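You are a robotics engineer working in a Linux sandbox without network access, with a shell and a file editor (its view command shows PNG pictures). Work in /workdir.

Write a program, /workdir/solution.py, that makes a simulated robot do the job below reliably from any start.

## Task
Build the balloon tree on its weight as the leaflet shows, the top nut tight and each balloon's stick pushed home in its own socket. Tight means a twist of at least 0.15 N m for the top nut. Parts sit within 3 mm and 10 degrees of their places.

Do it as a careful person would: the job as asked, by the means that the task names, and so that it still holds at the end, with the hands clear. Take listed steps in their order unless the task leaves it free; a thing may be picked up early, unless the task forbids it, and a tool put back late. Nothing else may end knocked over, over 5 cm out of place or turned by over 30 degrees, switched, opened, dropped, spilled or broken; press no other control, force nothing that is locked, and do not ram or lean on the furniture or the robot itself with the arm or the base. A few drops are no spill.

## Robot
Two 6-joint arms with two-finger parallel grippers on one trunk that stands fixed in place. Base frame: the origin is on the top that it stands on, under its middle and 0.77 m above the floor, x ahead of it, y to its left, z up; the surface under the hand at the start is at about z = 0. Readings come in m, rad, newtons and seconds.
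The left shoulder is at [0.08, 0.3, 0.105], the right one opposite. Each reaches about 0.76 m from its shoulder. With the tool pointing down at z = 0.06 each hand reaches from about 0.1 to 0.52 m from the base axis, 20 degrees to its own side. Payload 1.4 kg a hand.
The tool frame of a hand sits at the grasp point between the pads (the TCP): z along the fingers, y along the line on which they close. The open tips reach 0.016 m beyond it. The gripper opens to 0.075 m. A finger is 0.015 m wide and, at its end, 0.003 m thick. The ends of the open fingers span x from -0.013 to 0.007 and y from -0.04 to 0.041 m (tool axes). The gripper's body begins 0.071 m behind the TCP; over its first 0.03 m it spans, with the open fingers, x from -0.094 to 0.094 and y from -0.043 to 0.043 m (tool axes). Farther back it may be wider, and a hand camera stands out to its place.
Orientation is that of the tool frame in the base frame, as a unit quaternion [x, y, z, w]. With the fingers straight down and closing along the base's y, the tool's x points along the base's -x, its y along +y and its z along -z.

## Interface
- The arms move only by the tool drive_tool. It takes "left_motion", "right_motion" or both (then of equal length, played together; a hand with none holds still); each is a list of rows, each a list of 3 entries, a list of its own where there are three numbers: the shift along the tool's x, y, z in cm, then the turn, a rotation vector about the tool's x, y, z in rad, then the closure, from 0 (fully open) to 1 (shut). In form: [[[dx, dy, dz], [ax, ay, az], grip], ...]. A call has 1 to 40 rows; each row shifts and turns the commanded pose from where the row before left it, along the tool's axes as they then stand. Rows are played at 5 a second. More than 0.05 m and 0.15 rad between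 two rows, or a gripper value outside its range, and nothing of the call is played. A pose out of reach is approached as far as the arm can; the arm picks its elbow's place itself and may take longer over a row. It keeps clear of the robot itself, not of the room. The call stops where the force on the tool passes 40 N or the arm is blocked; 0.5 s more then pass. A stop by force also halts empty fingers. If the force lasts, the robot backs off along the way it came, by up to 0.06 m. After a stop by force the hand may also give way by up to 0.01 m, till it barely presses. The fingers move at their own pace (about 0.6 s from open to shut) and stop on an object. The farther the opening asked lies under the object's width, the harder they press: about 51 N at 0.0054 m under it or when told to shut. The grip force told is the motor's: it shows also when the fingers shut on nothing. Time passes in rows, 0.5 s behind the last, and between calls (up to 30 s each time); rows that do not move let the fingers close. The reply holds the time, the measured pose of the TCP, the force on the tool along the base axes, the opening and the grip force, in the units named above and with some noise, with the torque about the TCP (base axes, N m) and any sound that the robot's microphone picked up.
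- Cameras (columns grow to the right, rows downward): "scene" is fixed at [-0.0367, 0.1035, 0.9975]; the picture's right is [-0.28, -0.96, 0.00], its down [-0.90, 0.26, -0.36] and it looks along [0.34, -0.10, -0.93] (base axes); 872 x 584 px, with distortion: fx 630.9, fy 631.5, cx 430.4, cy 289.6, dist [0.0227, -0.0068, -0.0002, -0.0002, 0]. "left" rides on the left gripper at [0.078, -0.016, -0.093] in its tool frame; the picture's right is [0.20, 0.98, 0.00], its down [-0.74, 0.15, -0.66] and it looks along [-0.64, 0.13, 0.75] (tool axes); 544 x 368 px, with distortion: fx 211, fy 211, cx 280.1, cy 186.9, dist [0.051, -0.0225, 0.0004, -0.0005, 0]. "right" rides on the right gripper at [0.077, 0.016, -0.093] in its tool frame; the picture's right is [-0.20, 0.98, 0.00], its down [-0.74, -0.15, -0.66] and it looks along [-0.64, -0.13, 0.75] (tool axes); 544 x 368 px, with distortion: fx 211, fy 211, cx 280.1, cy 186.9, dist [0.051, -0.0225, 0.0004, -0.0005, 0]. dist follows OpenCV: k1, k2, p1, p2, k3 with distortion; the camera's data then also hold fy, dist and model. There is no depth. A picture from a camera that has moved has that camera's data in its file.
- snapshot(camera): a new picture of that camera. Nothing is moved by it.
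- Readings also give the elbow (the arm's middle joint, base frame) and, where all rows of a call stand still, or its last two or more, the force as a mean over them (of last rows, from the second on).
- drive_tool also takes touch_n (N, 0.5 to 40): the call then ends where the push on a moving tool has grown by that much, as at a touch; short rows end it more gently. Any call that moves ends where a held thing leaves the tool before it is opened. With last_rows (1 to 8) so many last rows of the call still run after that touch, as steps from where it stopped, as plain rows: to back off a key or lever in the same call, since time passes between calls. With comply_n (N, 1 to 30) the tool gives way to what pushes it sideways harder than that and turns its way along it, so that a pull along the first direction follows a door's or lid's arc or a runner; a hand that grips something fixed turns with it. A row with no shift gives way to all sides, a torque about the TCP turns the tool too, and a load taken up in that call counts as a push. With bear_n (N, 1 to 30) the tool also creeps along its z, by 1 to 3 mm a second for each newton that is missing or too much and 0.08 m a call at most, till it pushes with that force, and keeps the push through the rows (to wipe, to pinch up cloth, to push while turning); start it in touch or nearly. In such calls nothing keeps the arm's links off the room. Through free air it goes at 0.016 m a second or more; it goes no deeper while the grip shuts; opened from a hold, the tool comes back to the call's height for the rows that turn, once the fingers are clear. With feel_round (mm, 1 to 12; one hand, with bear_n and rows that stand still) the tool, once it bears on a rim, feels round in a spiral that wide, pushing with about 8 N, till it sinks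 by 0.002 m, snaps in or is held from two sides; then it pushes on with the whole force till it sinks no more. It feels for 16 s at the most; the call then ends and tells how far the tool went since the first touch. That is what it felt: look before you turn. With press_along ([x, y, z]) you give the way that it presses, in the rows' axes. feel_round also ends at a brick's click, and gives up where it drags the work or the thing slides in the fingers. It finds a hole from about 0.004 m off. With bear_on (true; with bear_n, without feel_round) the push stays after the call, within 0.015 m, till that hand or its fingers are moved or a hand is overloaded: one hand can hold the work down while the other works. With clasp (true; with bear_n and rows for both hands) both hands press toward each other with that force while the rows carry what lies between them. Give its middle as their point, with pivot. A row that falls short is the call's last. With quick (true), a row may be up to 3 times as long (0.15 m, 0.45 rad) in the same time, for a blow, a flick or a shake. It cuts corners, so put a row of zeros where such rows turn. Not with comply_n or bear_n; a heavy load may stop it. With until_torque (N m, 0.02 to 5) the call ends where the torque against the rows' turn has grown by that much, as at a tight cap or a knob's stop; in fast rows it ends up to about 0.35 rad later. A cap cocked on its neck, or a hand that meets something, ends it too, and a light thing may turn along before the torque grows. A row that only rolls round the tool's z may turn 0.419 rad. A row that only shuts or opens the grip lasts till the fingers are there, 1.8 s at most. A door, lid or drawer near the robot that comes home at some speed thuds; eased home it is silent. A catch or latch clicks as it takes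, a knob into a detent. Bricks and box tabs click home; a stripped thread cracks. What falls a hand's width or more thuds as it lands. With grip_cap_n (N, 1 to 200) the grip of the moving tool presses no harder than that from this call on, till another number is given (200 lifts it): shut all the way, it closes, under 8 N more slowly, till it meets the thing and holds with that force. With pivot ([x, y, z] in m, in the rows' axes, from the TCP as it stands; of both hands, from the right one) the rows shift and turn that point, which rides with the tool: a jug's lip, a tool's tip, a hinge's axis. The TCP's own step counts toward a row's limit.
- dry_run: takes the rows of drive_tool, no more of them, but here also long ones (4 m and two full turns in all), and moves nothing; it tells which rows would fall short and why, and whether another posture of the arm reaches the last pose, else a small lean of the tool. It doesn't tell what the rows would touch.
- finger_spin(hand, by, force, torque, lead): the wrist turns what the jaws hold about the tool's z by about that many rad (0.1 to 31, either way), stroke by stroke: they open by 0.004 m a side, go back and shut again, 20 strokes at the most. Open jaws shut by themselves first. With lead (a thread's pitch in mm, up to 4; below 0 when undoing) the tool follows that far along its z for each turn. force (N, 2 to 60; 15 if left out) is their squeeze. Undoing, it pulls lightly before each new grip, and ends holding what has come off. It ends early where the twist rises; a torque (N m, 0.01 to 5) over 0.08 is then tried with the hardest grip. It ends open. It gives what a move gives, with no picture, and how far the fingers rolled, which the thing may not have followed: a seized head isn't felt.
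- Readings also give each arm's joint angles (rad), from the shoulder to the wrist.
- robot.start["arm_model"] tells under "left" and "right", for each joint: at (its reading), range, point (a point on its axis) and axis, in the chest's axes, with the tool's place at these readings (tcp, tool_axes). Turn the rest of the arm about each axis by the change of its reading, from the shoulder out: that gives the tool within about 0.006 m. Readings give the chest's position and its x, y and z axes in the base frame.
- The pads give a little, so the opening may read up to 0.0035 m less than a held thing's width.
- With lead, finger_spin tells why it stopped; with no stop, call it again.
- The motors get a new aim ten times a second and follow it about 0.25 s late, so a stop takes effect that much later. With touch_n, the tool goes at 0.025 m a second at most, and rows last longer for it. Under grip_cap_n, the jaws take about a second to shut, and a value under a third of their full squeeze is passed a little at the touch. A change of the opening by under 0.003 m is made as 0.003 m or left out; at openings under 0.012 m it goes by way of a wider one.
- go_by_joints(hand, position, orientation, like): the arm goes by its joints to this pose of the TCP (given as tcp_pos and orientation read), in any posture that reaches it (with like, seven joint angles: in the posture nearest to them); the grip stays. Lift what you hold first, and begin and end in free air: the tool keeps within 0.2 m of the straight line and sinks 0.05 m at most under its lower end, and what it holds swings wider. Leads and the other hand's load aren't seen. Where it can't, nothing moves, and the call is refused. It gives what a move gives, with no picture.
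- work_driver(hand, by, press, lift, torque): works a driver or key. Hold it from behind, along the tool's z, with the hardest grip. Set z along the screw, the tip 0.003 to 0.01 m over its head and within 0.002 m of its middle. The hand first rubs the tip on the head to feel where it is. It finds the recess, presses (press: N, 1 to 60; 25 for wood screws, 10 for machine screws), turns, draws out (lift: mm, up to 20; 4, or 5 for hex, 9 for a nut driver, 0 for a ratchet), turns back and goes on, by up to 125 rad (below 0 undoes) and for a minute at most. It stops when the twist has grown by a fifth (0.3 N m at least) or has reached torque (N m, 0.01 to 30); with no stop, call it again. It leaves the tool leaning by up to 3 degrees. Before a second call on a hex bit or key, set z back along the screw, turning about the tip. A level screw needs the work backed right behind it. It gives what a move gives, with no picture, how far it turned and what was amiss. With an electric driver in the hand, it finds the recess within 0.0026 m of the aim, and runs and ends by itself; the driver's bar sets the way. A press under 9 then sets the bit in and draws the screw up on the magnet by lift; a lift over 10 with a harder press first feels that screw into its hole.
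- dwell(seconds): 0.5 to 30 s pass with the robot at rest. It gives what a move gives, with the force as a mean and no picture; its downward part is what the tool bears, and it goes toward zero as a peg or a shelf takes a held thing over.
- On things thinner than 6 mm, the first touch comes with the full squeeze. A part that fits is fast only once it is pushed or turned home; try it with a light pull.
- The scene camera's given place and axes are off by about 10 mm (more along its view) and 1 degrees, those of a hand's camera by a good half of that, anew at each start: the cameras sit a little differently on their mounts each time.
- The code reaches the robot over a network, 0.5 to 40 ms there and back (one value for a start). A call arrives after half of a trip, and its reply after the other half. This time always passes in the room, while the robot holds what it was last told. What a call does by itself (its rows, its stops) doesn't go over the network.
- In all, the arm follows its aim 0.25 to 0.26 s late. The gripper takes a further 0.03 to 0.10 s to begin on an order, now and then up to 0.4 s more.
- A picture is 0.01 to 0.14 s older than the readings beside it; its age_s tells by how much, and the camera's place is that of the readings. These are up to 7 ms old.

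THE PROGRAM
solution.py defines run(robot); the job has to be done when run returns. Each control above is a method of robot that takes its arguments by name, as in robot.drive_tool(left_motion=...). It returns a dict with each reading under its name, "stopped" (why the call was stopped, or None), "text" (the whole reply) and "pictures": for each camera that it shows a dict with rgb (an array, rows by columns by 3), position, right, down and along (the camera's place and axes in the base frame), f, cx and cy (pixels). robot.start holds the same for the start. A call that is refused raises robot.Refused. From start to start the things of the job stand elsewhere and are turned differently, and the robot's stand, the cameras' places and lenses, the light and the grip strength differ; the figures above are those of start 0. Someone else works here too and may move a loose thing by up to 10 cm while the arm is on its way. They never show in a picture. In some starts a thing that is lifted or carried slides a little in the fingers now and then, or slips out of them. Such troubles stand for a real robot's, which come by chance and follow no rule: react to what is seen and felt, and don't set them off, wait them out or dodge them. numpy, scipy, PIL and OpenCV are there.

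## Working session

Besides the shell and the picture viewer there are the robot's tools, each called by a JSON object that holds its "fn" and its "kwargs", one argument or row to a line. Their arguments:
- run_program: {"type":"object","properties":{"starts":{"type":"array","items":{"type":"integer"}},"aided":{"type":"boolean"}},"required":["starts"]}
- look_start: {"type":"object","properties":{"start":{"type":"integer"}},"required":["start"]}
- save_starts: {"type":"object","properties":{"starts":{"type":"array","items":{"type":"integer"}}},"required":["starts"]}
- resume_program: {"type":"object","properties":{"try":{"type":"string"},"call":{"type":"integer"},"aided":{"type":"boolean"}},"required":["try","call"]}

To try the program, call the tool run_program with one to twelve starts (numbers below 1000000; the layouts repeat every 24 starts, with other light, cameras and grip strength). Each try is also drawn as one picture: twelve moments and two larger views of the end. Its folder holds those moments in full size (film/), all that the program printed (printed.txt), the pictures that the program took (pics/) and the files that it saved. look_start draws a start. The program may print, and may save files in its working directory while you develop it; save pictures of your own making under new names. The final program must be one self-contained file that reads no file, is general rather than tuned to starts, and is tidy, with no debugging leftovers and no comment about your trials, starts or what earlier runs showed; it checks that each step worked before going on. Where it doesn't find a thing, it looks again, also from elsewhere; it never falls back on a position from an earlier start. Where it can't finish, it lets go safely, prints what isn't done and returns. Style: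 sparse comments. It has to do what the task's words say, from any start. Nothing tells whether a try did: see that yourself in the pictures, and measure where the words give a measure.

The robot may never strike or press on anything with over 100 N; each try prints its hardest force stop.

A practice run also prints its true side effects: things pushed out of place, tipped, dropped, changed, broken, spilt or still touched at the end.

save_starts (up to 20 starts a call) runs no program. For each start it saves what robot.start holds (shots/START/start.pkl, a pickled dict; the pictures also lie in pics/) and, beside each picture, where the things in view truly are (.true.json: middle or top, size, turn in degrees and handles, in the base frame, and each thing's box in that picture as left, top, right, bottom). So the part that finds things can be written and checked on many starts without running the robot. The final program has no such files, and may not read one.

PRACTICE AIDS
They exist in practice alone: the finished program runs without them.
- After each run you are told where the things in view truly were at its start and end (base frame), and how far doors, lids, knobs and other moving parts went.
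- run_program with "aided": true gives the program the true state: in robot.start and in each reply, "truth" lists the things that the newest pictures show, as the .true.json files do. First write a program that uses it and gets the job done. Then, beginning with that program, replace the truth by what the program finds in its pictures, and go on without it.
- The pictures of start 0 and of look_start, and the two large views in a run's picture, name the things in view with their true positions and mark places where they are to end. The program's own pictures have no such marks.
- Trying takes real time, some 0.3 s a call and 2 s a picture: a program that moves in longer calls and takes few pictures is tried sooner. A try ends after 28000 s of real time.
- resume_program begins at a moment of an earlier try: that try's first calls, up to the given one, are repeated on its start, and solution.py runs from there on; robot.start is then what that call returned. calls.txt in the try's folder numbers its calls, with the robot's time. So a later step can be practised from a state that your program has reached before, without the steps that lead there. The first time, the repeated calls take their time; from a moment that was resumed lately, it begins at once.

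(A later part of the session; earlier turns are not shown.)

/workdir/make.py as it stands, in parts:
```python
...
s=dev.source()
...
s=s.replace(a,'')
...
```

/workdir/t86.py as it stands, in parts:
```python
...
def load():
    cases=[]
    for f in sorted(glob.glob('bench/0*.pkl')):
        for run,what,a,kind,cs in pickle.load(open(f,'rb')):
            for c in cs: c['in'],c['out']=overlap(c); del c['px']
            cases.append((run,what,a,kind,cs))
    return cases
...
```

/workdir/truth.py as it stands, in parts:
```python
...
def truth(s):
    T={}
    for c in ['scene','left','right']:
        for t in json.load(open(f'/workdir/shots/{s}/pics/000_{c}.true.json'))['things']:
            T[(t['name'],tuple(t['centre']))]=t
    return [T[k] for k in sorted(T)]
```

```bash
cd /workdir && ls -t t1*.py | head -14; for f in t121.py t122.py t123.py t124.py t125.py t126.py t127.py t128.py t129.py; do echo "== $f"; head -c 900 $f; echo; done; ls runs | awk -F_ '{print $1}' | uniq -c | tail -14
```

```text
t129.py
t128.py
t127.py
t126.py
t125.py
t124.py
t123.py
t122.py
t121.py
t120.py
t119.py
t118.py
t117.py
t116.py
== t121.py
from x import *
PICS[0]=False; LOG[0]=open('/dev/null','w')
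def names(run): return sorted((f.split('raw_')[1][:-4] for f in glob.glob('/workdir/runs/%s/raw_*.pkl'%run)),key=lambda n:int(n[:-1]))
def survey_shots(run):
    ns=names(run); shots=[raw(run,n) for n in ns[:21]]
    for x in shots: x.gain=np.float32([1,1,1])/255
    return shots
def start_of(run): return pickle.load(open('/workdir/shots/%s/start.pkl'%run.split('start')[1],'rb'))
def line(w,w0,h):
    return 'err%s flex%s mount%s foot%s'%((w.error[h][:6]*1e3).round().astype(int),(w.error[h][12:17]/FLEX).round(1),(untwist(inv(w0.mount[h])@w.mount[h])*1e3).round().astype(int),(untwist(inv(w0.foot[h])@w.foot[h])*1e3).round().astype(int))
def maha(w,w0,h):
    at=np.r_[w0.mount_at[h],w0.error_at[h],w0.foot_at[h]]; d=np.r_[untwist(inv(w0.mount[h])@w.mount[h]),w.error[h]-w0.error[h],untwist(inv(w0.foot[h])@w.foot[h])]
    C=w0.cov[np.
== t122.py
from t121 import *
from mont import mont
run=sys.argv[1]; w=World(start_of(run)); w0=World(start_of(run)); shots=survey_shots(run); read_table(w,shots)
ed=w.absorb(shots[1:],w.things[:3],rounds=1,fingers=True,reach=2)
ims=[draw(x,[e for (y,k),e in ed.items() if y is x],1.45) for x in (shots[11],shots[14],shots[16],shots[1])]
mont(ims,2,'v/a.png')
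for h in HANDS: print(h,'%.2f'%agreement([e for (x,key),e in ed.items() if x.camera==h and key not in w.things]))

== t123.py
from t121 import *
runs=[os.path.basename(d) for d in sorted(glob.glob('runs/04[2489]_*'))]
M=[]
for run in runs:
    w0=World(start_of(run)); job=offline(run,0); w=job.world
    shots=survey_shots(run)
    for x in shots: x.gain=job.gains[x.camera]
    m={h:untwist(inv(w0.mount[h])@w.mount[h])*1e3 for h in HANDS}; ma={h:maha(w,w0,h) for h in HANDS}
    ed=w.absorb(shots[1:],w.things[:3],rounds=1,fingers=True,reach=2)
    s=run[-3:]
    for h in HANDS:
        f=[agreement([e for (x,key),e in ed.items() if x.camera==h and key==k]) for k in (0,1)]
        s+=' | %s m%s M%3.0f th%.2f f%.2f %.2f'%(h[0],str(m[h].round().astype(int)).ljust(25),ma[h],agreement([e for (x,key),e in ed.items() if x.camera==h and key in w.things]),*f)
        M.append(m[h])
    print(s,flush=True)
M=np.array(M); print(M.mean(0).round(1),M.std(0).round(1))

== t124.py
from t121 import *
runs=sys.argv[1:]
for run in runs:
    w=World(start_of(run)); w0=World(start_of(run)); shots=survey_shots(run); memo=w.memo()
    for h in HANDS:
        own=[x for x in shots if x.camera==h]; at=np.r_[w.mount_at[h]]; out=[]; t0=time.process_time()
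        for k in range(8):
            w.recall(memo); b=np.zeros(len(w.cov)); b[at]=RNG.normal(size=6)*np.sqrt(w.cov[at,at])*(k>0)
            ed=w.absorb(own,[],0.001,8,True,20,b)
            f=[agreement([e for (x,key),e in ed.items() if key==j]) for j in (0,1)]
            out.append((f,untwist(inv(w0.mount[h])@w.mount[h])*1e3))
        best=max(out,key=lambda o:sum(o[0]))
        print(run[-3:],h[0],' '.join('%2.0f/%2.0f'%(f[0]*100,f[1]*100) for f,m in out),best[1].round().astype(int),'sd',(np.sqrt(w.cov[at,at])*1e3).round(1),'%.1fs'%(time.process_time()-t0))

== t125.py
from t121 import *
from mont import mont
ims=[]
for run,h in (('049_start229','right'),('044_start108','left'),('042_start60','left'),('044_start106','left')):
    job=offline(run,0); w=job.world; own=[x for x in survey_shots(run) if x.camera==h]
    x=own[0]; x.rgb=np.median([y.rgb for y in own],0).astype(np.uint8); w.aim(x)
    es=[Edges(x,FINGER,T,[b for b in x.bodies if b[1] is not T]) for T in x.fingers]
    for e,T in zip(es,x.fingers): e.place(T); e.search(np.full(e.count,1.5))
    print([e.count for e in es],[y.stance[h].gap for y in own])
    ims.append(draw(x,es,2)[300:,200:1000])
mont(ims,2,'v/a.png')

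== t126.py
from t121 import *
runs=[os.path.basename(d) for d in sorted(glob.glob('runs/04[2489]_*'))][int(sys.argv[1])::2]
for run in runs:
    w0=World(start_of(run)); shots=survey_shots(run); s=run[-3:]; job=offline(run,0)
    for h in HANDS:
        own=[x for x in shots if x.camera==h]; ms=[]; t0=time.process_time()
        for k in range(3):
            w=World(start_of(run))
            for x in own: x.slack=np.zeros(12); w.aim(x)
            place_hand_camera(w,own); ms.append(untwist(inv(w0.mount[h])@w.mount[h])*1e3)
        dt=(time.process_time()-t0)/3
        d=untwist(inv(job.world.mount[h])@w.mount[h])*1e3
        ed=w.absorb(own,[],rounds=1,fingers=True,reach=2)
        f=[agreement([e for (x,key),e in ed.items() if key==j]) for j in (0,1)]
        s+=' | %s f%.2f %.2f spread %.1f vs run %s'%(h[0],*f,np.ptp(ms,axis=0)[:3].max(),str(d[:3].round(1)).ljust(19))
    print(s,'%.1fs'%dt,fl
== t127.py
from t121 import *
runs=[os.path.basename(d) for d in sorted(glob.glob('runs/04[2489]_*'))][int(sys.argv[1])::2]
def ag(w,shots):
    ed=w.absorb(shots[1:],w.things[:3],rounds=1,fingers=True,reach=2)
    return [agreement([e for (x,key),e in ed.items() if x.camera==h and key in w.things]) for h in HANDS]
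for run in runs:
    w0=World(start_of(run)); job=offline(run,0); w=World(start_of(run)); shots=survey_shots(run); t0=time.process_time()
    read_table(w,shots); dt=time.process_time()-t0
    d=[norm((w.things[k].T-job.world.things[k].T)[:3,3])*1e3 for k in range(3)]
    M=[maha(w,w0,h) for h in HANDS]; M0=[maha(job.world,w0,h) for h in HANDS]
    new=ag(w,shots)
    for x in shots: x.gain=job.gains[x.camera]
    job.world.things=job.world.things[:4]
    old=ag(job.world,shots)
    print(run[-3:],'old %.2f %.2f new %.2f %.2f'%(*old,*new),'M %3.0f %3.0f -> %3.0f %3.0f'%(*M0,*M),'moved %.
== t128.py
from t121 import *
runs=[os.path.basename(d) for d in sorted(glob.glob('runs/04[2489]_*')) if 'start60' not in d][int(sys.argv[1])::2]
ref={l[:3]:[float(v) for v in l.split()[5:7]] for f in ('o0.txt','o1.txt') for l in open(f)}
rng=np.random.default_rng(int(sys.argv[1])+int(sys.argv[2]))
def ag(w,shots):
    ed=w.absorb(shots[1:],w.things[:3],rounds=1,fingers=True,reach=2)
    return [agreement([e for (x,key),e in ed.items() if x.camera==h and key in w.things]) for h in HANDS]+[agreement(w.absorb(shots[:1],w.things[:3],rounds=1,reach=2).values())]
for run in runs:
    w0=World(start_of(run)); w=World(start_of(run)); shots=survey_shots(run); t0=time.process_time()
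    w.nudge(0.9*rng.multivariate_normal(np.zeros(len(w.cov)),w.cov))
    read_table(w,shots); dt=time.process_time()-t0
    new=ag(w,shots); r=ref[run[-3:]]
    print(run[-3:],'%.2f %.2f ref %.2f %.2f scene %.2f'%(*new[:2],*r,ne
== t129.py
from t121 import *
import sol
f=sol.agreement; log=[]
def psc(world,shot):
    memo=world.memo(); out=[]
    for _ in range(40):
        world.recall(memo)
        for scale in (1.5, 1, 0.6, 0.3): shift_by_colours(world, [shot], np.r_[world.mount_at['scene']], scale)
        for reach in (10, 5):
            world.cov = memo[0]; edges = world.absorb([shot], world.things, reach=reach)
        out.append((agreement(edges.values()),untwist(inv(memo[1]['scene'])@world.mount['scene'])*1e3))
    a=np.array([o[0] for o in out]); print('best %.2f hits %d of 40, next %.2f'%(a.max(),(a>a.max()-.04).sum(),a[a<=a.max()-.04].max(initial=0)),out[a.argmax()][1].round()); raise StopIteration
sol.place_scene_camera=psc
runs=[os.path.basename(d) for d in sorted(glob.glob('runs/04[2489]_*')) if 'start60' not in d][int(sys.argv[1])::2]
for run in runs:
    print(run[-3:],end=' ')
    try: read_table(World(s
      9 038
     10 039
     10 040
     10 041
     12 042
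      1 043
     10 044
     10 045
      1 046
      1 047
     12 048
      8 049
     11 053
     12 054
```

```bash
cd /workdir && cat x.py; cat src/c_models.py | cut -c1-160
```

```text
"""Dev harness: logging wrappers, checkpoints, resume."""
import dev,pickle,os,sys,glob,traceback,resource,time; from sol import *
import sol
from off import KIND,draw
T0=time.time()
U=np.array([1e3,1e3,1e3,57.3,57.3,57.3])
TROUBLE=[0,5]; WALL=[4800]; LOG=[None]; DEPTH=[0]; PICS=[True]
def say(*a):
    s='  '*DEPTH[0]+' '.join(str(x) for x in a)
    if LOG[0]: LOG[0].write(s+'\n'); LOG[0].flush()
    else: print(s)
dev.print=say
def now(job):
    r=job.robot
    return '#%d t%.0f'%(r.n,next((l[2]['t'] for l in r.log[::-1] if 't' in l[2]),0)) if r is not None and hasattr(r,'log') else ''
def save(job,tag=None):
    r=job.robot
    if r.log and 't' not in r.log[-1][2]: job.call('dwell',seconds=.5)
    job.robot=None; tag=tag or 'ck%04d'%r.n
    job.rng=RNG.bit_generator.state; pickle.dump((r.n,job),open(tag+'.pkl','wb')); job.robot=r
    if r.log: open('ck.txt','a').write('%s %d %.3f %s\n'%(tag,r.n,r.log[-1][2]['t'],key(r.log[-1][2])))
def key(r): return ','.join('%.3f'%x for h in HANDS for x in r[h+'_tcp_pos'])
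def offline(run,tag):
    if isinstance(tag,int): tag='ck%04d'%min((int(f[-8:-4]) for f in glob.glob('/workdir/runs/%s/ck[0-9]*.pkl'%run)),key=lambda n:abs(n-tag))
    return pickle.load(open('/workdir/runs/%s/%s.pkl'%(run,tag),'rb'))[1]
def resumed(robot):
    S=os.getcwd().split('_')[-1]; best=None; k=np.array(key(robot.start).split(','),float)
    for f in sorted(glob.glob('/workdir/runs/*_%s/ck.txt'%S)):
        for l in open(f):
            tag,n,t,kk=l.split(); d=abs(float(t)-robot.start['t'])/100+np.abs(np.array(kk.split(','),float)-k).max()
            if best is None or d<=best[0]: best=d,os.path.dirname(f)+'/'+tag+'.pkl'
    n,job=pickle.load(open(best[1],'rb')); job.robot=dev.Rec(robot,n); RNG.bit_generator.state=job.rng; say('resumed',best); return job
def desc(g):
    z=(inv(g.spot)@g.G)[:3,2]; return '%s/a%d/z%.0f'%(g.name,np.degrees(np.arctan2(z[0],-z[2])),g.spot[2,3]*1e3)
def short(a):
    if isinstance(a,Thing): return a.kind
    if isinstance(a,Place): return '<%s>'%a.name
    if isinstance(a,Grasp): return desc(a)
    if isinstance(a,np.ndarray): return str((a[:3,3]*1e3).round().astype(int)) if a.shape==(4,4) else str(a.round(3)) if a.size<7 else '..'
    if isinstance(a,(list,tuple)): return '('+' '.join(map(short,a[:7]))+')'
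    if isinstance(a,float): return '%.4g'%a
    if isinstance(a,(Shape,Shot)): return '.'
    return str(a)
def true(job,*kinds): return ' | '.join('%s %s y%s t%s'%(KIND[t['name']],[round(c*1e3) for c in t['centre']],t.get('yaw'),t.get('tilt')) for t in job.robot.truth or [] if KIND.get(t['name']) in kinds)
def wrap_method(name,enter=True,after=None):
    cls=next(c for c in Builder.__mro__ if name in vars(c)); f=vars(cls)[name]
    def g(s,*a,**k):
        t0=time.process_time(); head='%s %s'%(name,' '.join(map(short,a)))
        if enter: say(head,now(s))
        DEPTH[0]+=1
        try: r=f(s,*a,**k)
        except Setback as e:
            if not getattr(e,'told',0): e.told=1; say('!! %s (in %s) %s'%(e,name,now(s)))
            raise
        finally: DEPTH[0]-=1
        if after: say(('  -> ' if enter else head+' -> ')+after(s,r,*a),'' if enter else now(s),'cpu%.0f'%(time.process_time()-t0) if time.process_time()-t0>3 else '')
        return r
    setattr(cls,name,g)
def arm(s,h): a=s.arms[h]; return 'gap%.1f F%s'%(a.gap*1e3,a.force.round().astype(int))
def rel(s,h,place,S): return 'rel%s %s'%((untwist(inv(s.site(place)@S)@s.where(s.held(h)))*U).round(1),arm(s,h))
for n in 'survey stand_weight take hand_over set_down screw_nut recover take_stock tour examine inspect look_over stand_down brace'.split(): wrap_method(n)
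wrap_method('put',True,lambda s,r,h,p:'off %s TRUE %s'%((untwist(inv(s.site(p))@s.where(s.placed[p]))*U).round(1),true(s,p.kind,'weight')))
wrap_method('best_stand',False,lambda s,r:'%s yaw %d from %s yaw %d, %s'%(short(r),np.degrees(heading(r[:3,0])),short(s.weight.T),np.degrees(heading(s.weight.T[:3,0])),np.round(max(s.debug[0])[2][::-1],2)))
wrap_method('choose',False,lambda s,r,*a:short(r)+' spin'*s.any_spin+' effort'*(s.tries>20))
wrap_method('locate',False,lambda s,r,b:'%s %s'%(r,short(b.T)))
wrap_method('gather',False,lambda s,r,*a:' '.join('%s%s/t%d/%.2f'%(t.kind,short(t.T),np.degrees(angle(t.T[:3,2],EZ)),t.worth) for t in r)+' missing %s'%s.missing())
wrap_method('line_up',False,lambda s,r,h,p,S,c:rel(s,h,p,S))
wrap_method('sink',False,lambda s,r,h,p,S,up,j:'%s %s'%(r,rel(s,h,p,S)))
_fi=Builder.feel_in
def feel_in(s,h,p,S,mouth):
    tr=[]; _o=s.offset
    def off(t,p,S,*a):
        D=inv(s.site(p)@S)@s.where(t); b=apply(D,[0,0,t.shape.corners[:,2].min()]); tr.append('%.1f,%.1f,%.1f'%(b[0]*1e3,b[1]*1e3,(D[2,3]-mouth)*1e3)); return _o(t,p,S,*a)
    s.offset=off
    try: r=_fi(s,h,p,S,mouth)
    finally: del s.offset
    say('feel_in',r,' '.join(tr),arm(s,h),now(s)); return r
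Builder.feel_in=feel_in
wrap_method('slide_home',False,lambda s,r,h,p,S,c:'%s %s'%(r,rel(s,h,p,S)))
_do=Handler.draw_out
def draw_out(s,h,foot,depth):
    n=s.robot.n; T=s.tool(h); r=_do(s,h,foot,depth); say('draw_out',r,'steps',s.robot.n-n,((apply(s.tool(h),foot)-apply(T,foot))*1e3).round(1),arm(s,h),now(s)); return r
Handler.draw_out=draw_out
_sf=Rig.set_free_gap
def set_free_gap(s,h,gap):
    n=s.robot.n; T=s.tool(h)
    try: _sf(s,h,gap)
    except Setback as e: say('!! %s (in set_free_gap) %s'%(e,now(s))); e.told=1; raise
    if s.robot.n>n+1: say('backed off',h,((s.tool(h)-T)[:3,3]*1e3).round(),now(s))
Rig.set_free_gap=set_free_gap
_rx=Rig.relax
def relax(s,h):
    q={k:a.q for k,a in s.arms.items()}; _rx(s,h); d=[np.abs(a.q-q[k]).max() for k,a in s.arms.items()]
    if max(d)>.012: say('relax moved',h,np.round(d,3),now(s))
Rig.relax=relax
_ft=Handler.fetch
def fetch(s,h,t,g,T):
    _ft(s,h,t,g,T); say('fetched block %d/%.2f board %d/%.2f'%(s.block.seen,s.block.agreement,s.board.seen,s.board.agreement))
Handler.fetch=fetch
wrap_method('grip',False,lambda s,r,h,t,*a:arm(s,h))
wrap_method('tighten',False,lambda s,r,h,idle:'%s Mz %s'%(r,[l[2][h+'_wrist_torque'][2] for l in s.robot.log[-12:]]))
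wrap_method('turn_nut',False,lambda s,r,*a:'%.2f'%r)
_cl=Handler.check_load
def check_load(s,h,*a,**k):
    t=s.held(h); T=t.T
    try: _cl(s,h,*a,**k)
    finally: say('load',t.kind,'moved',(untwist(t.T@inv(T))*U).round(1),arm(s,h))
Handler.check_load=check_load
_study=Watcher.study
def study(s,shots,things):
    if s.robot is None: return _study(s,shots,things)
    lost=_study(s,shots,things); shown=list(dict.fromkeys([*things,*s.tree(),*lost]))
    if shots and shots[0].camera!='scene' or lost:
        say('look #%d %s:'%(s.robot.n,'+'.join(x.camera[0] for x in shots)),' '.join('%s %d/%.2f%s'%(t.kind,t.seen,t.agreement,'!'*(t in lost)) for t in shown if t.seen and (t in things or t in lost or t is s.weight or t.agreement<.15 and t.seen>40)))
    for x in shots if PICS[0] and len(shots)<5 else []:
        if x.camera=='scene' and not lost: continue
        es=[]; B=s.bodies(HANDS)+[(t.shape,s.where(t)) for t in s.world.things if t.parent in HANDS]
        for t in shown:
            T=s.where(t); e=Edges(x,t.shape,T,x.bodies+[b for b in B if norm(b[1]-T).max()>1e-9])
            if e.count>2: e.place(T); e.search(np.full(e.count,1.5)); es.append(e)
        cv2.imwrite('look_%s.jpg'%x.n,draw(x,es,2 if x.camera!='scene' else 1.25))
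    return lost
Watcher.study=study
_snap=Rig.snap
def snap(s,c):
    x=_snap(s,c); x.n='%d%s'%(s.robot.n,c[0])
    pickle.dump((x.n,c,x.stance,x.f,x.centre,x.k,x.gain,cv2.imencode('.png',x.rgb,[cv2.IMWRITE_PNG_COMPRESSION,1])[1]),open('raw_%s.pkl'%x.n,'wb')); return x
def raw(run,n):
    n,c,st,f,ce,k,gain,png=pickle.load(open('/workdir/runs/%s/raw_%s.pkl'%(run,n),'rb'))
    x=Shot(c,dict(rgb=cv2.imdecode(png,1),f=f[0],fy=f[1],cx=ce[0],cy=ce[1],dist=k,along=EZ,right=EX,position=0*EZ),st); x.gain,x.n=gain,n; return x
_play=Rig.play
def play(s,h,aims,**o):
    a=s.arms[h]; q0,a0,w0,n0=a.q,a.aim,a.way,s.robot.n; r=_play(s,h,aims,**o)
    pickle.dump(dict(n=s.robot.n,n0=n0,h=h,q0=q0,a0=a0,w0=w0,aims=np.array(aims),q=a.q,F=a.force,M=r[h+'_wrist_torque'],gap=a.gap,t=r['t'],by=[f.name for f in traceback.extract_stack(limit=9) if 'sol.py' in f.filename][::-1],truth=r.get('truth') if len(aims)>999 else None),open('moves.pkl','ab')); return r
Rig.play=play
def moves(run):
    f=open('/workdir/runs/%s/moves.pkl'%run,'rb'); out=[]
    while True:
        try: out.append(pickle.load(f))
        except EOFError: return out
Rig.snap=snap
_adv=Builder.advance
def advance(s):
    save(s); say('== ck',now(s),'cpu %.0f wall %.0f'%(time.process_time(),time.time()-T0))
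    if time.time()-T0>WALL[0]: raise RuntimeError('out of wall time')
    return _adv(s)
Builder.advance=advance
_rec=Builder.recover
def recover(s):
    TROUBLE[0]+=1
    if TROUBLE[0]>TROUBLE[1]: raise RuntimeError('too many setbacks')
    s.in_trouble=True; save(s); s.in_trouble=False; say('== ck (trouble)',now(s)); return _rec(s)
Builder.recover=recover
def shot_of(run,n,cam):
    import json; f='/workdir/runs/%s/pics/%03d_%s'%(run,n,cam); p=json.load(open(f+'.json')); p['rgb']=cv2.imread(f+'.png')[...,::-1]; return p
def full(robot,steps=None):
    LOG[0]=open('log.txt','w'); job=None
    try:
        if robot.start['t']>0: job=resumed(robot)
        else: job=Builder(dev.Rec(robot)); job.survey()
        if steps: steps(job)
        else:
            if getattr(job,'in_trouble',False): job.recover()
            job.build(); job.stand_down()
        print('undone',job.undone(),now(job),'cpu %.0f'%time.process_time(),'rss %d'%(resource.getrusage(0).ru_maxrss/1024))
    except Exception:
        print(''.join(traceback.format_exc().splitlines(True)[-3:])); say(traceback.format_exc())
        if job: save(job,'crash')
_snap2=Rig.snap
def snap2(s,c):
    x=_snap2(s,c); t=next((l[2]['t'] for l in s.robot.log[::-1] if 't' in l[2]),0)
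    rows=[(KIND.get(q['name']),q['centre'],q.get('yaw'),q.get('tilt')) for q in s.robot.truth or [] if KIND.get(q['name']) in (*BALLOONS,'weight','hub2','hub4')]
    pickle.dump((s.robot.n,t,rows),open('truth.pkl','ab')); return x
Rig.snap=snap2
def spins(s): return ' '.join('%s%+.0f'%(p.kind[:2],np.degrees(s.spin(p)[1])) for p in PLACES if p.kind in BALLOONS and p in s.placed)
_ttf=Builder.turn_to_front
def turn_to_front(s,p):
    say('turn_to_front',p.name,spins(s),now(s)); DEPTH[0]+=1
    try: r=_ttf(s,p)
    except Setback as e:
        if not getattr(e,'told',0): e.told=1; say('!! %s (in turn_to_front) %s'%(e,now(s)))
        raise
    finally: DEPTH[0]-=1
    say('  ->',r,spins(s),'TRUE',true(s,p.kind,'weight'),now(s)); return r
Builder.turn_to_front=turn_to_front


def ring_probes(shape, x, y):
    for s in np.linspace(-0.9, 0.9, 6):
        for k in (1, -1):
            shape.probe([[k * (x + 0.02), s * y, 0], [s * x, k * (y + 0.02), 0]], EZ, 'wood')


def slab_shape(x, y, z):
    s = Shape(0.008).solid(brick((-x, x), (-y, y), (0, z)), 'grey', probes=0)
    s.probe(brick(np.linspace(-1, 1, 6) * (x - 0.008), np.linspace(-1, 1, 6) * (y - 0.008), [z]), EZ, 'grey')
    ring_probes(s, x, y)
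    return s.done(2)


def leaflet_shape():
    side = ((-0.0965, 0), (0.054, 0.265), (0.057, 0.265), (-0.0935, 0))
    s = Shape(0.008).solid([[x, y, z] for x in (-0.21, 0.21) for y, z in side], 'white', 1e-3, False, probes=0)
    s.solid([[x, y, z] for x in (-0.2, 0.2) for y, z in ((-0.09, 0), (0.0965, 0), (0.056, 0.26))])
    for x in np.linspace(-0.2, 0.2, 9):
        s.probe([[x, -0.0965 + 0.568 * z, z] for z in (0.006, 0.02, 0.06)], -EY, 'white')
        s.probe([[x, -0.105, 0], [x, -0.125, 0]], EZ, 'wood')
    s.probe(brick((-0.24, -0.222, 0.222, 0.24), (-0.09, -0.07), [0]), EZ, 'wood')
    return s.done(1)


DECK, SHOULDER, ROD_TOP = 0.035, 0.116, 0.1276
BOW_HOLE = np.array([0, -0.048, DECK])


def weight_shape():
    s = Shape(0.005).solid(brick((-0.065, 0.065), (-0.07, 0.07), (0, DECK)), 'navy', probes=0)
    for x, side in ((0.0438, 1), (0.0565, -1), (-0.0438, -1), (-0.0565, 1)):
        s.outline([[x, -side * 0.07, DECK], [x, side * 0.07, DECK]], EZ, 'gold', False)
    rows = np.linspace(-0.062, 0.062, 7)
    s.probe(brick((-0.034, -0.015, 0.015, 0.034), rows, [DECK]), EZ, 'navy')
    s.probe(brick((-0.05, 0.05), rows, [DECK]), EZ, 'gold')
    ring_probes(s, 0.065, 0.07)
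    s.step = 0.002
    s.outline(circle(0.0035, 0, 12)[::-1] + BOW_HOLE, EZ, 'any')
    s.solid(np.vstack([square(0.0049, DECK - 0.001), square(0.0049, SHOULDER)]), 'any', probes=0)
    return s.solid(drum(0.004, SHOULDER - 0.001, 0.004, ROD_TOP, 12), 'any', 3e-4, probes=0).done(1)


SLEEVE, HUB, NUT = 0.0233, 0.0177, 0.034


def sleeve_shape():
    s = Shape(0.002).solid(drum(0.011, -SLEEVE / 2, 0.011, SLEEVE / 2), 'gold', probes=24)
    for turn in (0, PI):
        s.outline(circle(0.0075, SLEEVE / 2), EZ, 'gold', at=pose(rx(turn)))
    return s.done(0)


def socket_poses(azimuths, tilt, radius, z):
    return [pose(rz(np.radians(a))) @ pose(ry(np.radians(tilt)), [radius, 0, z]) for a in azimuths]


SOCKETS = {'hub4': socket_poses((45, 135, 225, 315), 50, 0.03175, 0.0216),
           'hub2': socket_poses((0, 180), 32, 0.0314, 0.0208)}


def hub_shape(sockets):
    s = Shape(0.002).solid(drum(0.014, 0, 0.014, HUB), 'white')
    s.outline(square(0.00515, HUB), EZ, 'white')
    s.outline(square(0.00515, 0), EZ, 'white', at=pose(rx(PI)))
    for at in sockets:
        s.solid(drum(0.0071, -0.021, 0.0071, 0, 16), 'white', at=at, probes=10)
        s.outline(circle(0.0033, 0, 12), EZ, 'white', at=at)
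    return s.done(len(sockets))


def nut_shape():
    s = Shape(0.002).solid(drum(0.0127, -NUT / 2, 0.0127, NUT / 2), 'rose', 2e-4, probes=24)
    s.outline(circle(0.0032, NUT / 2, 12), EZ, 'rose')
    return s.outline(circle(0.0042, NUT / 2, 12), EZ, 'rose', at=pose(rx(PI))).done(0)


PEG = 0.0125


def bow_shape():
    s = Shape(0.002).solid(np.vstack([square(0.014, 0), square(0.014, 0.0015)]), 'plain', probes=0)
    s.probe(brick(*[np.linspace(-0.011, 0.011, 4)] * 2, [0]), -EZ, 'white')
    s.solid(drum(0.003, -PEG, 0.003, 0.001, 12), 'plain', probes=0).probe([[0, 0, -0.011], [0, 0, -0.006]], -EZ, 'white')
    rings = ((0.015, 0.002), (0.02, 0.005), (0.019, 0.01), (0.0145, 0.019), (0.0065, 0.026))
    return s.solid(np.vstack([circle(r, z, 16) for r, z in rings]), 'red', 15e-4, False, probes=30).done(4)


def peg_shape():
    s = Shape(0.001).solid(np.vstack([square(0.014, 0), square(0.014, 0.0015)]))
    return s.solid(drum(0.003, -PEG, 0.003, 0.001, 12), 'plain', creases=False).done(0)


HEART = np.array([[0, 69], [13, 80], [36, 103], [40.5, 112], [41, 124], [34, 133], [21, 138.5], [7, 134], [0, 122]]) / 1000
BELLY = {'pink': 0.108, 'purple': 0.108, 'teal': 0.105, 'star': 0.093}
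STICK = 0.0525


def inflated(seam, apex):
    rings = [np.insert(apex + (np.array(seam) - apex) * np.cos(a), 1, 0.016 * np.sin(a), axis=1)
             for a in np.radians([0, 30, -30, 60, -60, 85, -85])]
    return np.vstack(rings)


def balloon_shape(kind):
    s = Shape(0.002)
    s.solid(np.vstack([circle(0.0018, 0, 12), drum(0.003, 0.001, 0.003, STICK + 0.001, 12)]), 'white', 1e-4, False, probes=0)
    s.solid(np.vstack([circle(0.003, STICK, 12), drum(0.008, 0.061, 0.008, 0.07, 12)]), 'white', 3e-4, False, probes=0)
    s.probe(brick([0], [0], np.linspace(0.024, 0.064, 14)), 0 * EZ, 'white')
    s.step, apex = 0.004, np.array([0, BELLY[kind]])
    if kind == 'teal':
        lobes = [circle(0.04, 0, 20)[:, :2] + apex]
    elif kind == 'star':
        a = np.arange(10) * PI / 5
        rim = np.c_[np.sin(a), np.cos(a)] * np.tile([0.0415, 0.0258], 5)[:, None] + apex
        lobes = [[rim[k - 1], rim[k], rim[k + 1], apex] for k in range(0, 10, 2)]
    else:
        lobes = [HEART, HEART * [-1, 1]]
    for seam in lobes:
        s.solid(inflated(seam, apex), 'gold' if kind == 'star' else kind, 1e-3, False, probes=40 // len(lobes))
    return s.done(2)


def finger_shape():
    """The finger on the tool's +y side, with its pad in the plane y = 0."""
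    cuts = [np.array([[xp, 0, z], [xp, yp, z], [xm, 0, z], [xm, ym, z]]) / 1000 for z, xp, yp, xm, ym in (
        (15, 6, 2.8, -4.4, 2.8), (12, 6.8, 2.8, -7.6, 3), (-3, 6.8, 4.8, -20, 4), (-22, 6.8, 10.5, -33, 5),
        (-46, 6.8, 21, -50, 8), (-52, 9, 22, -92, 10), (-63, 13, 24, -92, 12))]
    s = Shape(0.003)
    for k in range(4):
        s.solid(np.vstack(cuts[k:k + 2]), 'grey', 15e-5, False)
    return s.solid(np.vstack(cuts[4:])).done()


def limb(*solids):
    s = Shape(1)
    for points in solids:
        s.solid(points)
    return s.done()


def axle(radius, half, centre=(0, 0, 0)):
    return apply(pose(rx(PI / 2), centre), drum(radius, -half, radius, half, 8))


BALLOONS = tuple(BELLY)
SHAPES = {'weight': weight_shape(), 'block': slab_shape(0.115, 0.125, 0.022), 'board': slab_shape(0.085, 0.115, 0.018),
          'leaflet': leaflet_shape(), 'sleeve': sleeve_shape(), 'nut': nut_shape(), 'bow': bow_shape(), 'peg': peg_shape(),
          **{kind: hub_shape(at) for kind, at in SOCKETS.items()}, **{kind: balloon_shape(kind) for kind in BALLOONS}}
FINGER = finger_shape()
PALM = limb(brick((-0.094, 0.012), (-0.048, 0.048), (-0.09, -0.063)))
LINKS = [limb(drum(0.05, -0.105, 0.05, -0.04, 8), axle(0.042, 0.05, (0.02, 0, 0))),
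         limb(brick((-0.03, 0.03), (-0.036, 0.036), (0, 0.264)), axle(0.04, 0.048, (0, 0, 0.264))),
         limb(brick((-0.09, 0.03), (-0.048, 0.048), (-0.03, 0.06)), brick((-0.087, -0.033), (-0.03, 0.03), (0.05, 0.245))),
         limb(axle(0.032, 0.036), brick((-0.092, -0.03), (-0.031, 0.031), (0, 0.105))),
         limb(drum(0.032, -0.03, 0.032, 0.04, 8)),
         limb(drum(0.032, -0.13, 0.032, -0.08, 8) - [0.044, 0, 0], brick((-0.02, 0.1), (-0.022, 0.022), (-0.135, -0.09)))]
```

```bash
cd /workdir && for r in runs/048_* runs/049_* runs/053_*; do echo "== $r"; grep -A0 -h "turn_to_front\|^ *-> \(True\|False\) [ps]" $r/log.txt | cut -c1-190 | head -12; done 2>/dev/null | head -170
```

```text
== runs/048_start210
== runs/048_start211
== runs/048_start212
== runs/048_start213
== runs/048_start214
== runs/048_start215
== runs/048_start216
== runs/048_start217
== runs/048_start218
== runs/048_start219
== runs/048_start220
== runs/048_start221
== runs/049_start222
  turn_to_front right pink heart st-0 pu+1 pu+6 te-8 te-26 pi-8 pi+9 #1010 t1564
--
    -> True st-0 pu+1 pu+5 te-8 te-26 pi-8 pi+1 TRUE weight [244, -18, 64] y17.0 t0 | pink [309, -54, 110] y-148.0 t54 | pink [208, -82, 109] y173.0 t54 #1024 t1581
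  turn_to_front left pink heart st-0 pu+1 pu+5 te-8 te-26 pi-8 pi+1 #1024 t1581
--
    -> True st-0 pu+1 pu+6 te-7 te-25 pi-0 pi+0 TRUE weight [244, -18, 64] y17.0 t0 | pink [309, -54, 109] y-143.0 t54 | pink [207, -82, 110] y176.0 t54 #1039 t1599
  turn_to_front left teal balloon st-0 pu+1 pu+6 te-7 te-25 pi-0 pi+0 #1039 t1599
--
    -> True st+0 pu+1 pu+6 te-8 te-1 pi-0 pi+1 TRUE weight [244, -18, 64] y17.0 t0 | teal [282, 49, 111] y173.0 t54 | teal [177, 17, 112] y-161.0 t53 #1054 t1621
  turn_to_front left purple heart st+0 pu+1 pu+6 te-8 te-1 pi-0 pi+1 #1054 t1621
    -> False st+0 pu+1 pu+6 te-8 te-1 pi-0 pi+1 TRUE weight [244, -18, 64] y17.0 t0 | purple [304, -3, 162] y16.0 t36 | purple [184, -33, 161] y34.0 t36 #1054 t1621
--
== runs/049_start223
  turn_to_front right pink heart st+3 pu-18 pu-1 te-9 te+9 pi-10 pi+9 #947 t1434
--
    -> True st+3 pu-18 pu-1 te-9 te+9 pi-10 pi+1 TRUE weight [202, -19, 64] y-33.0 t0 | pink [216, -91, 110] y167.0 t54 | pink [129, -32, 109] y-56.0 t54 #961 t1451
  turn_to_front left pink heart st+3 pu-18 pu-1 te-9 te+9 pi-10 pi+1 #961 t1451
    -> False st+3 pu-18 pu-1 te-9 te+9 pi-10 pi+1 TRUE weight [202, -19, 64] y-33.0 t0 | pink [216, -91, 110] y167.0 t54 | pink [129, -32, 109] y-56.0 t54 #961 t1451
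  turn_to_front left teal balloon st+3 pu-18 pu-1 te-9 te+9 pi-10 pi+1 #961 t1451
--
    -> True st+3 pu-18 pu+0 te-9 te+0 pi-9 pi+0 TRUE weight [202, -19, 64] y-33.0 t0 | teal [187, 56, 112] y167.0 t54 | teal [277, -5, 111] y-56.0 t54 #975 t1469
  turn_to_front right teal balloon st+3 pu-18 pu+0 te-9 te+0 pi-9 pi+0 #975 t1469
--
    -> True st+3 pu-17 pu+0 te-1 te+0 pi-9 pi+1 TRUE weight [202, -19, 64] y-33.0 t0 | teal [187, 56, 111] y168.0 t54 | teal [277, -5, 112] y-50.0 t54 #990 t1486
  turn_to_front right purple heart st+3 pu-17 pu+0 te-1 te+0 pi-9 pi+1 #990 t1486
== runs/049_start224
  turn_to_front right purple heart st+3 pu+17 pu+2 te-8 te+7 pi-7 pi-7 #1013 t1560
    -> False st+3 pu+17 pu+2 te-8 te+7 pi-7 pi-7 TRUE weight [248, 7, 64] y-15.0 t0 | purple [307, -13, 161] y-178.0 t36 | purple [189, 27, 162] y166.0 t36 #1013 t1560
== runs/049_start225
  turn_to_front left pink heart st+1 pu+2 pu+2 te-9 te+5 pi-8 pi+8 #1191 t1857
--
    -> True st-0 pu+2 pu-4 te-10 te+5 pi-2 pi+8 TRUE weight [276, -47, 64] y-15.0 t0 | pink [312, -112, 109] y-174.0 t54 | pink [211, -82, 110] y-37.0 t54 #1205 t1876
  turn_to_front right teal balloon st-0 pu+2 pu-4 te-10 te+5 pi-2 pi+8 #1205 t1876
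--
    -> True st-0 pu+2 pu-4 te+1 te+6 pi-2 pi+8 TRUE weight [276, -47, 64] y-15.0 t0 | teal [240, 20, 111] y6.0 t54 | teal [343, -12, 112] y-25.0 t54 #1218 t1895
--
  turn_to_front right pink heart st-1 pu+1 pu-5 te-2 te+8 pi-6 pi+10 #1231 t1920
--
    -> True st-1 pu+3 pu-5 te-4 te+8 pi-6 pi-0 TRUE weight [276, -47, 64] y-15.0 t0 | pink [312, -111, 110] y179.0 t54 | pink [211, -82, 109] y-38.0 t54 #1245 t1939
  turn_to_front left teal balloon st-1 pu+3 pu-5 te-4 te+8 pi-6 pi-0 #1245 t1939
--
== runs/049_start226
  turn_to_front left pink heart st-1 pu+1 pu-3 te-9 te+9 pi-9 pi+8 #950 t1430
--
    -> True st-1 pu+1 pu-4 te-9 te+9 pi-0 pi+8 TRUE weight [267, -15, 64] y-17.0 t0 | pink [300, -81, 109] y-177.0 t54 | pink [201, -46, 110] y-35.0 t54 #965 t1448
  turn_to_front left teal balloon st-1 pu+1 pu-4 te-9 te+9 pi-0 pi+8 #965 t1448
--
    -> True st+0 pu+1 pu-4 te-9 te-1 pi+0 pi+7 TRUE weight [267, -15, 64] y-17.0 t0 | teal [232, 53, 112] y2.0 t54 | teal [336, 19, 111] y-41.0 t54 #979 t1466
  turn_to_front right teal balloon st+0 pu+1 pu-4 te-9 te-1 pi+0 pi+7 #979 t1466
--
    -> True st+0 pu+1 pu-4 te-0 te-1 pi+0 pi+8 TRUE weight [267, -15, 64] y-17.0 t0 | teal [233, 54, 111] y3.0 t54 | teal [336, 18, 112] y-34.0 t54 #995 t1485
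--
  turn_to_front right pink heart st-5 pu+2 pu-5 te-4 te+8 pi-4 pi+10 #1008 t1508
--
== runs/049_start227
  turn_to_front right pink heart st+2 pu+3 pu+7 te-10 te+8 pi-4 pi+9 #1140 t1717
--
    -> True st+2 pu+3 pu+7 te-10 te+8 pi-4 pi+2 TRUE weight [262, -38, 64] y-27.0 t0 | pink [284, -108, 110] y172.0 t54 | pink [191, -59, 109] y-50.0 t54 #1153 t1732
  turn_to_front right teal balloon st+2 pu+3 pu+7 te-10 te+8 pi-4 pi+2 #1153 t1732
--
    -> True st+2 pu+3 pu+7 te-1 te+8 pi-4 pi+2 TRUE weight [262, -38, 64] y-27.0 t0 | teal [239, 36, 111] y174.0 t54 | teal [335, -15, 112] y-46.0 t54 #1168 t1750
  turn_to_front left purple heart st+2 pu+3 pu+7 te-1 te+8 pi-4 pi+2 #1168 t1750
--
    -> True st+2 pu+3 pu+2 te-0 te+8 pi-6 pi+3 TRUE weight [262, -38, 64] y-27.0 t0 | purple [208, -7, 161] y-17.0 t36 | purple [316, -68, 161] y160.0 t36 #1183 t1770
--
  turn_to_front left pink heart st-1 pu+15 pu+15 te-9 te+7 pi-8 pi+7 #1196 t1795
--
== runs/049_start228
  turn_to_front left pink heart st+1 pu-18 pu-18 te-9 te+7 pi-8 pi+8 #1101 t1735
--
    -> True st+1 pu-18 pu-17 te-9 te+7 pi+2 pi+8 TRUE weight [266, -44, 64] y-14.0 t0 | pink [304, -107, 109] y-173.0 t54 | pink [203, -79, 110] y-26.0 t53 #1115 t1755
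  turn_to_front right teal balloon st+1 pu-18 pu-17 te-9 te+7 pi+2 pi+8 #1115 t1755
--
    -> True st+1 pu-17 pu-17 te-1 te+8 pi+2 pi+8 TRUE weight [266, -44, 64] y-14.0 t0 | teal [332, -5, 112] y145.0 t54 | teal [228, 23, 111] y-173.0 t54 #1130 t1775
  turn_to_front left purple heart st+1 pu-17 pu-17 te-1 te+8 pi+2 pi+8 #1130 t1775
    -> False st+1 pu-17 pu-17 te-1 te+8 pi+2 pi+8 TRUE weight [266, -44, 64] y-14.0 t0 | purple [206, -26, 161] y-38.0 t36 | purple [326, -61, 161] y142.0 t36 #1130 t1775
  turn_to_front right purple heart st+1 pu-17 pu-17 te-1 te+8 pi+2 pi+8 #1130 t1775
    -> False st+1 pu-17 pu-17 te-1 te+8 pi+2 pi+8 TRUE weight [266, -44, 64] y-14.0 t0 | purple [206, -26, 161] y-38.0 t36 | purple [326, -61, 161] y142.0 t36 #1130 t1775
--
  turn_to_front right pink heart st+1 pu-19 pu-17 te-9 te+8 pi+1 pi+10 #1143 t1799
== runs/049_start229
== runs/053_start108
== runs/053_start229
== runs/053_start230
== runs/053_start231
== runs/053_start232
== runs/053_start233
== runs/053_start234
== runs/053_start235
== runs/053_start236
== runs/053_start237
== runs/053_start239
```

```bash
cd /workdir && grep -n "PLACES\b" src/k_job.py src/i_plan.py src/j_watch.py | head; grep -n "class Place" -A62 solution.py | cut -c1-170; grep -l "truth.pkl" t1*.py
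```

```text
src/i_plan.py:181:PLACES = leaflet_steps()
src/i_plan.py:182:TOP_NUT = PLACES[5]
1931:class Place:
1932-    """Where a part belongs in the weight's frame, and how far above that (along its z) it starts to go in."""
1933-
1934-    def __init__(self, step, name, kind, T, depth, host=None, rest=0.0):
1935-        self.step, self.name, self.kind, self.T, self.depth, self.host, self.rest = step, name, kind, T, depth, host, rest
1936-        self.body = SHAPES[kind], T
1937-
1938-    def putting(self, T, G, grasp):
1939-        tools, free = raised(T, self.rest) @ G, grasp.width + 0.008
1940-        return [(tools, free, 0.002), (raised(T, (self.rest + self.depth) / 2) @ G, grasp.width, 0.003),
1941-                (raised(T, self.depth + HOVER) @ G, grasp.width, 0.006), (backed(tools, 0.03), free, 0.003)]
1942-
1943-    def access(self, filled, n=70):
1944-        """Some ways for a hand to put the part here when those places are filled: (grasp, pose) pairs."""
1945-        bodies, found = [(SHAPES['weight'], np.eye(4))] + [place.body for place in filled], []
1946-        pairs = [(grasp, self.T @ S) for grasp in grasps(self.kind) for S in symmetries(self.kind)]
1947-        for width in {grasp.width for grasp in grasps(self.kind)}:
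1948-            group = [pair for pair in pairs if pair[0].width == width]
1949-            group = [group[k] for k in RNG.permutation(len(group))[:900]]
1950-            T, G, fit = np.array([T for _, T in group]), np.array([g.G for g, _ in group]), np.arange(len(group))
1951-            for tools, gap, need in self.putting(T, G, group[0][0]):
1952-                B = tool_beads('left', gap)
1953-                fit = fit[clearance_of(apply(tools[fit], B[:, :3]), B[:, 3], bodies) > need] if len(fit) else fit
1954-            found += [group[k] for k in fit[:n]]
1955-        return found
1956-
1957-
1958-def leaflet_steps():
1959-    """The places in the order of the leaflet; the weight's front is its -y side."""
1960-    low, high, plug = DECK + SLEEVE, DECK + 2 * SLEEVE + HUB, 0.018
1961-
1962-    def on_rod(step, name, kind, bottom, rest=0.0):
1963-        T = pose(None, [0, 0, bottom - SHAPES[kind].corners[:, 2].min()])
1964-        return Place(step, name, kind, T, ROD_TOP - bottom, rest=rest)
1965-
1966-    def balloon(step, name, kind, host, k):
1967-        mouth = host.T @ SOCKETS[host.kind][k]
1968-        return Place(step, name, kind, raised(pose(swing(EZ, mouth[:3, 2]), mouth[:3, 3]), 0.0012 - plug), plug, host)
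1969-
1970-    four, two = on_rod(3, 'four-socket hub', 'hub4', low), on_rod(5, 'two-socket hub', 'hub2', high)
1971-    return [on_rod(2, 'lower sleeve', 'sleeve', DECK), Place(2, 'bow', 'bow', pose(None, BOW_HOLE), PEG), four,
1972-            on_rod(4, 'upper sleeve', 'sleeve', low + HUB), two, on_rod(6, 'top nut', 'nut', high + HUB, 0.0072),
1973-            Place(7, 'star', 'star', pose(None, [0, 0, high + HUB + NUT - plug]), plug),
1974-            balloon(7, 'right purple heart', 'purple', two, 0), balloon(7, 'left purple heart', 'purple', two, 1),
1975-            balloon(8, 'right teal balloon', 'teal', four, 0), balloon(8, 'left teal balloon', 'teal', four, 1),
1976-            balloon(8, 'left pink heart', 'pink', four, 2), balloon(8, 'right pink heart', 'pink', four, 3)]
1977-
1978-
1979-PLACES = leaflet_steps()
1980-TOP_NUT = PLACES[5]
1981-
1982-
1983-# ---------------------------------------------------------------- keeping track of things
1984-
1985-SURVEY = np.array([[0.32, -0.25, 1.96, 1.33, 0.91, 1.94], [-0.84, -0.1, 1.82, 1.28, 0.76, 1.89], [0.39, -0.32, 1.73, 1.45, 1.61, 0.79],
1986-                   [0.6, -0.02, 1.57, 1.16, 2.18, 1.93], [1.29, -0.39, 1.76, 1.45, 1.79, 0.88], HOME, [0.04, -0.53, 1.87, 1.32, 1.49, -1.4],
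1987-                   [0.65, -0.17, 1.85, 1.37, 2.21, -1.9], [1.26, -0.53, 2.15, 1.32, 2.35, -1.4], [-0.74, -0.21, 1.62, 1.43, 1.5, -1.79]])
1988-WEIGHT_ROOM = limb(drum(0.1, 0, 0.1, 0.13, 8))
1989-ON_ROD = ('sleeve', 'hub4', 'hub2')
1990-STAR = np.vstack([np.zeros(3), np.eye(3), -np.eye(3)])
1991-
1992-
1993-def attitudes_of_tool(hand, toward, n):
```

```bash
cd /workdir && python - <<'E'
import pickle,glob,numpy as np
def rows(f):
    f=open(f,'rb'); out=[]
    while True:
        try: out.append(pickle.load(f))
        except EOFError: return out
for d in sorted(glob.glob('runs/053_*'))[:8]:
    R=rows(d+'/truth.pkl'); W=None; S={0:[],1:[]}; star=[]
    for n,t,r in R:
        for k,c,y,tl in r:
            if k=='weight': W=(np.array(c),y)
        if W is None: continue
        a=np.radians(W[1])
        for k,c,y,tl in r:
            dx,dy=c[0]-W[0][0],c[1]-W[0][1]; u,v=np.cos(a)*dx+np.sin(a)*dy,-np.sin(a)*dx+np.cos(a)*dy
            if k=='purple' and abs(c[2]-.1615)<.002 and abs(abs(u)-.062)<.004 and abs(v)<.012: S[int(u>0)].append((t,(y-W[1]+90)%180-90))
            if k=='star' and abs(c[2]-.198)<.0015 and np.hypot(u,v)<.008: star.append((t,np.hypot(u,v)*1e3,tl))
    pick=lambda s:[s[int(i)] for i in np.linspace(0,len(s)-1,7)] if s else []
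    print(d[-3:],' | '.join('purple '+' '.join('%ds:%+d'%(t-s[0][0],y) for t,y in pick(s)) for s in S.values()))
    print('    star',' '.join('%ds:%.0fmm/%d°'%(t-star[0][0],r,tl) for t,r,tl in pick(star)))
E
```

```text
108 purple 0s:-3 96s:-3 196s:-3 330s:-4 426s:-4 516s:-4 611s:-4 | purple 0s:+7 74s:+11 164s:+19 227s:+19 287s:+19 353s:+19 437s:+19
    star 0s:0mm/0° 119s:0mm/0° 212s:0mm/0° 307s:0mm/0° 383s:0mm/0° 461s:0mm/0° 556s:0mm/0°
229 purple 0s:+1 134s:+2 295s:+3 487s:+19 619s:+20 760s:+20 895s:+20 | purple 0s:-4 114s:-4 280s:-5 434s:-10 553s:-16 683s:-16 803s:-23
    star 0s:0mm/0° 123s:1mm/2° 269s:3mm/3° 380s:3mm/3° 486s:3mm/3° 586s:3mm/3° 689s:3mm/3°
230 purple 0s:+4 80s:+4 193s:+5 283s:+7 362s:+18 460s:+19 581s:+19 | purple 0s:-4 142s:-5 227s:-5 341s:-5 446s:-5 550s:-6 674s:-6
    star 0s:0mm/1° 76s:3mm/3° 134s:3mm/3° 204s:3mm/3° 295s:3mm/3° 367s:3mm/3° 465s:4mm/3°
231 purple 0s:-6 60s:-8 168s:-10 241s:-24 317s:-25 377s:-25 460s:-25 | purple 0s:-3 79s:-3 167s:-3 272s:-3 384s:-2 455s:-2 548s:-2
    star 0s:1mm/2° 73s:2mm/3° 158s:3mm/3° 209s:3mm/3° 286s:2mm/3° 326s:2mm/3° 407s:2mm/3°
232 purple 0s:-5 40s:-4 80s:-4 157s:-4 220s:-2 262s:-2 336s:-1 | purple 0s:-5 64s:+4 108s:+5 179s:+15 256s:+16 315s:+17 401s:+17
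    star 0s:4mm/3° 81s:4mm/3° 158s:4mm/3° 224s:4mm/3° 316s:4mm/3° 388s:3mm/3° 489s:4mm/3°
233 purple 0s:+0 61s:+18 117s:+18 192s:+19 279s:+19 325s:+19 392s:+19 | purple 0s:-2 87s:-1 172s:-1 268s:-1 365s:+0 472s:+0 559s:+0
    star 0s:0mm/1° 71s:3mm/3° 143s:3mm/3° 226s:3mm/3° 323s:3mm/4° 404s:3mm/3° 471s:3mm/3°
234 purple 0s:-4 99s:-3 201s:-3 299s:-3 422s:-4 534s:-4 630s:-4 | purple 0s:+6 72s:+6 137s:+13 198s:+19 262s:+19 294s:+19 362s:+19
    star 0s:1mm/1° 67s:1mm/1° 151s:1mm/1° 227s:1mm/1° 306s:1mm/1° 368s:1mm/1° 448s:1mm/1°
235 purple 0s:-4 72s:-4 122s:-5 201s:-5 310s:-5 380s:-7 460s:-8 | purple 0s:+1 79s:+2 179s:+4 262s:+5 379s:+9 487s:+18 587s:+19
    star 0s:1mm/1° 62s:4mm/3° 112s:4mm/3° 164s:4mm/4° 237s:3mm/4° 293s:3mm/4° 344s:4mm/4°
```

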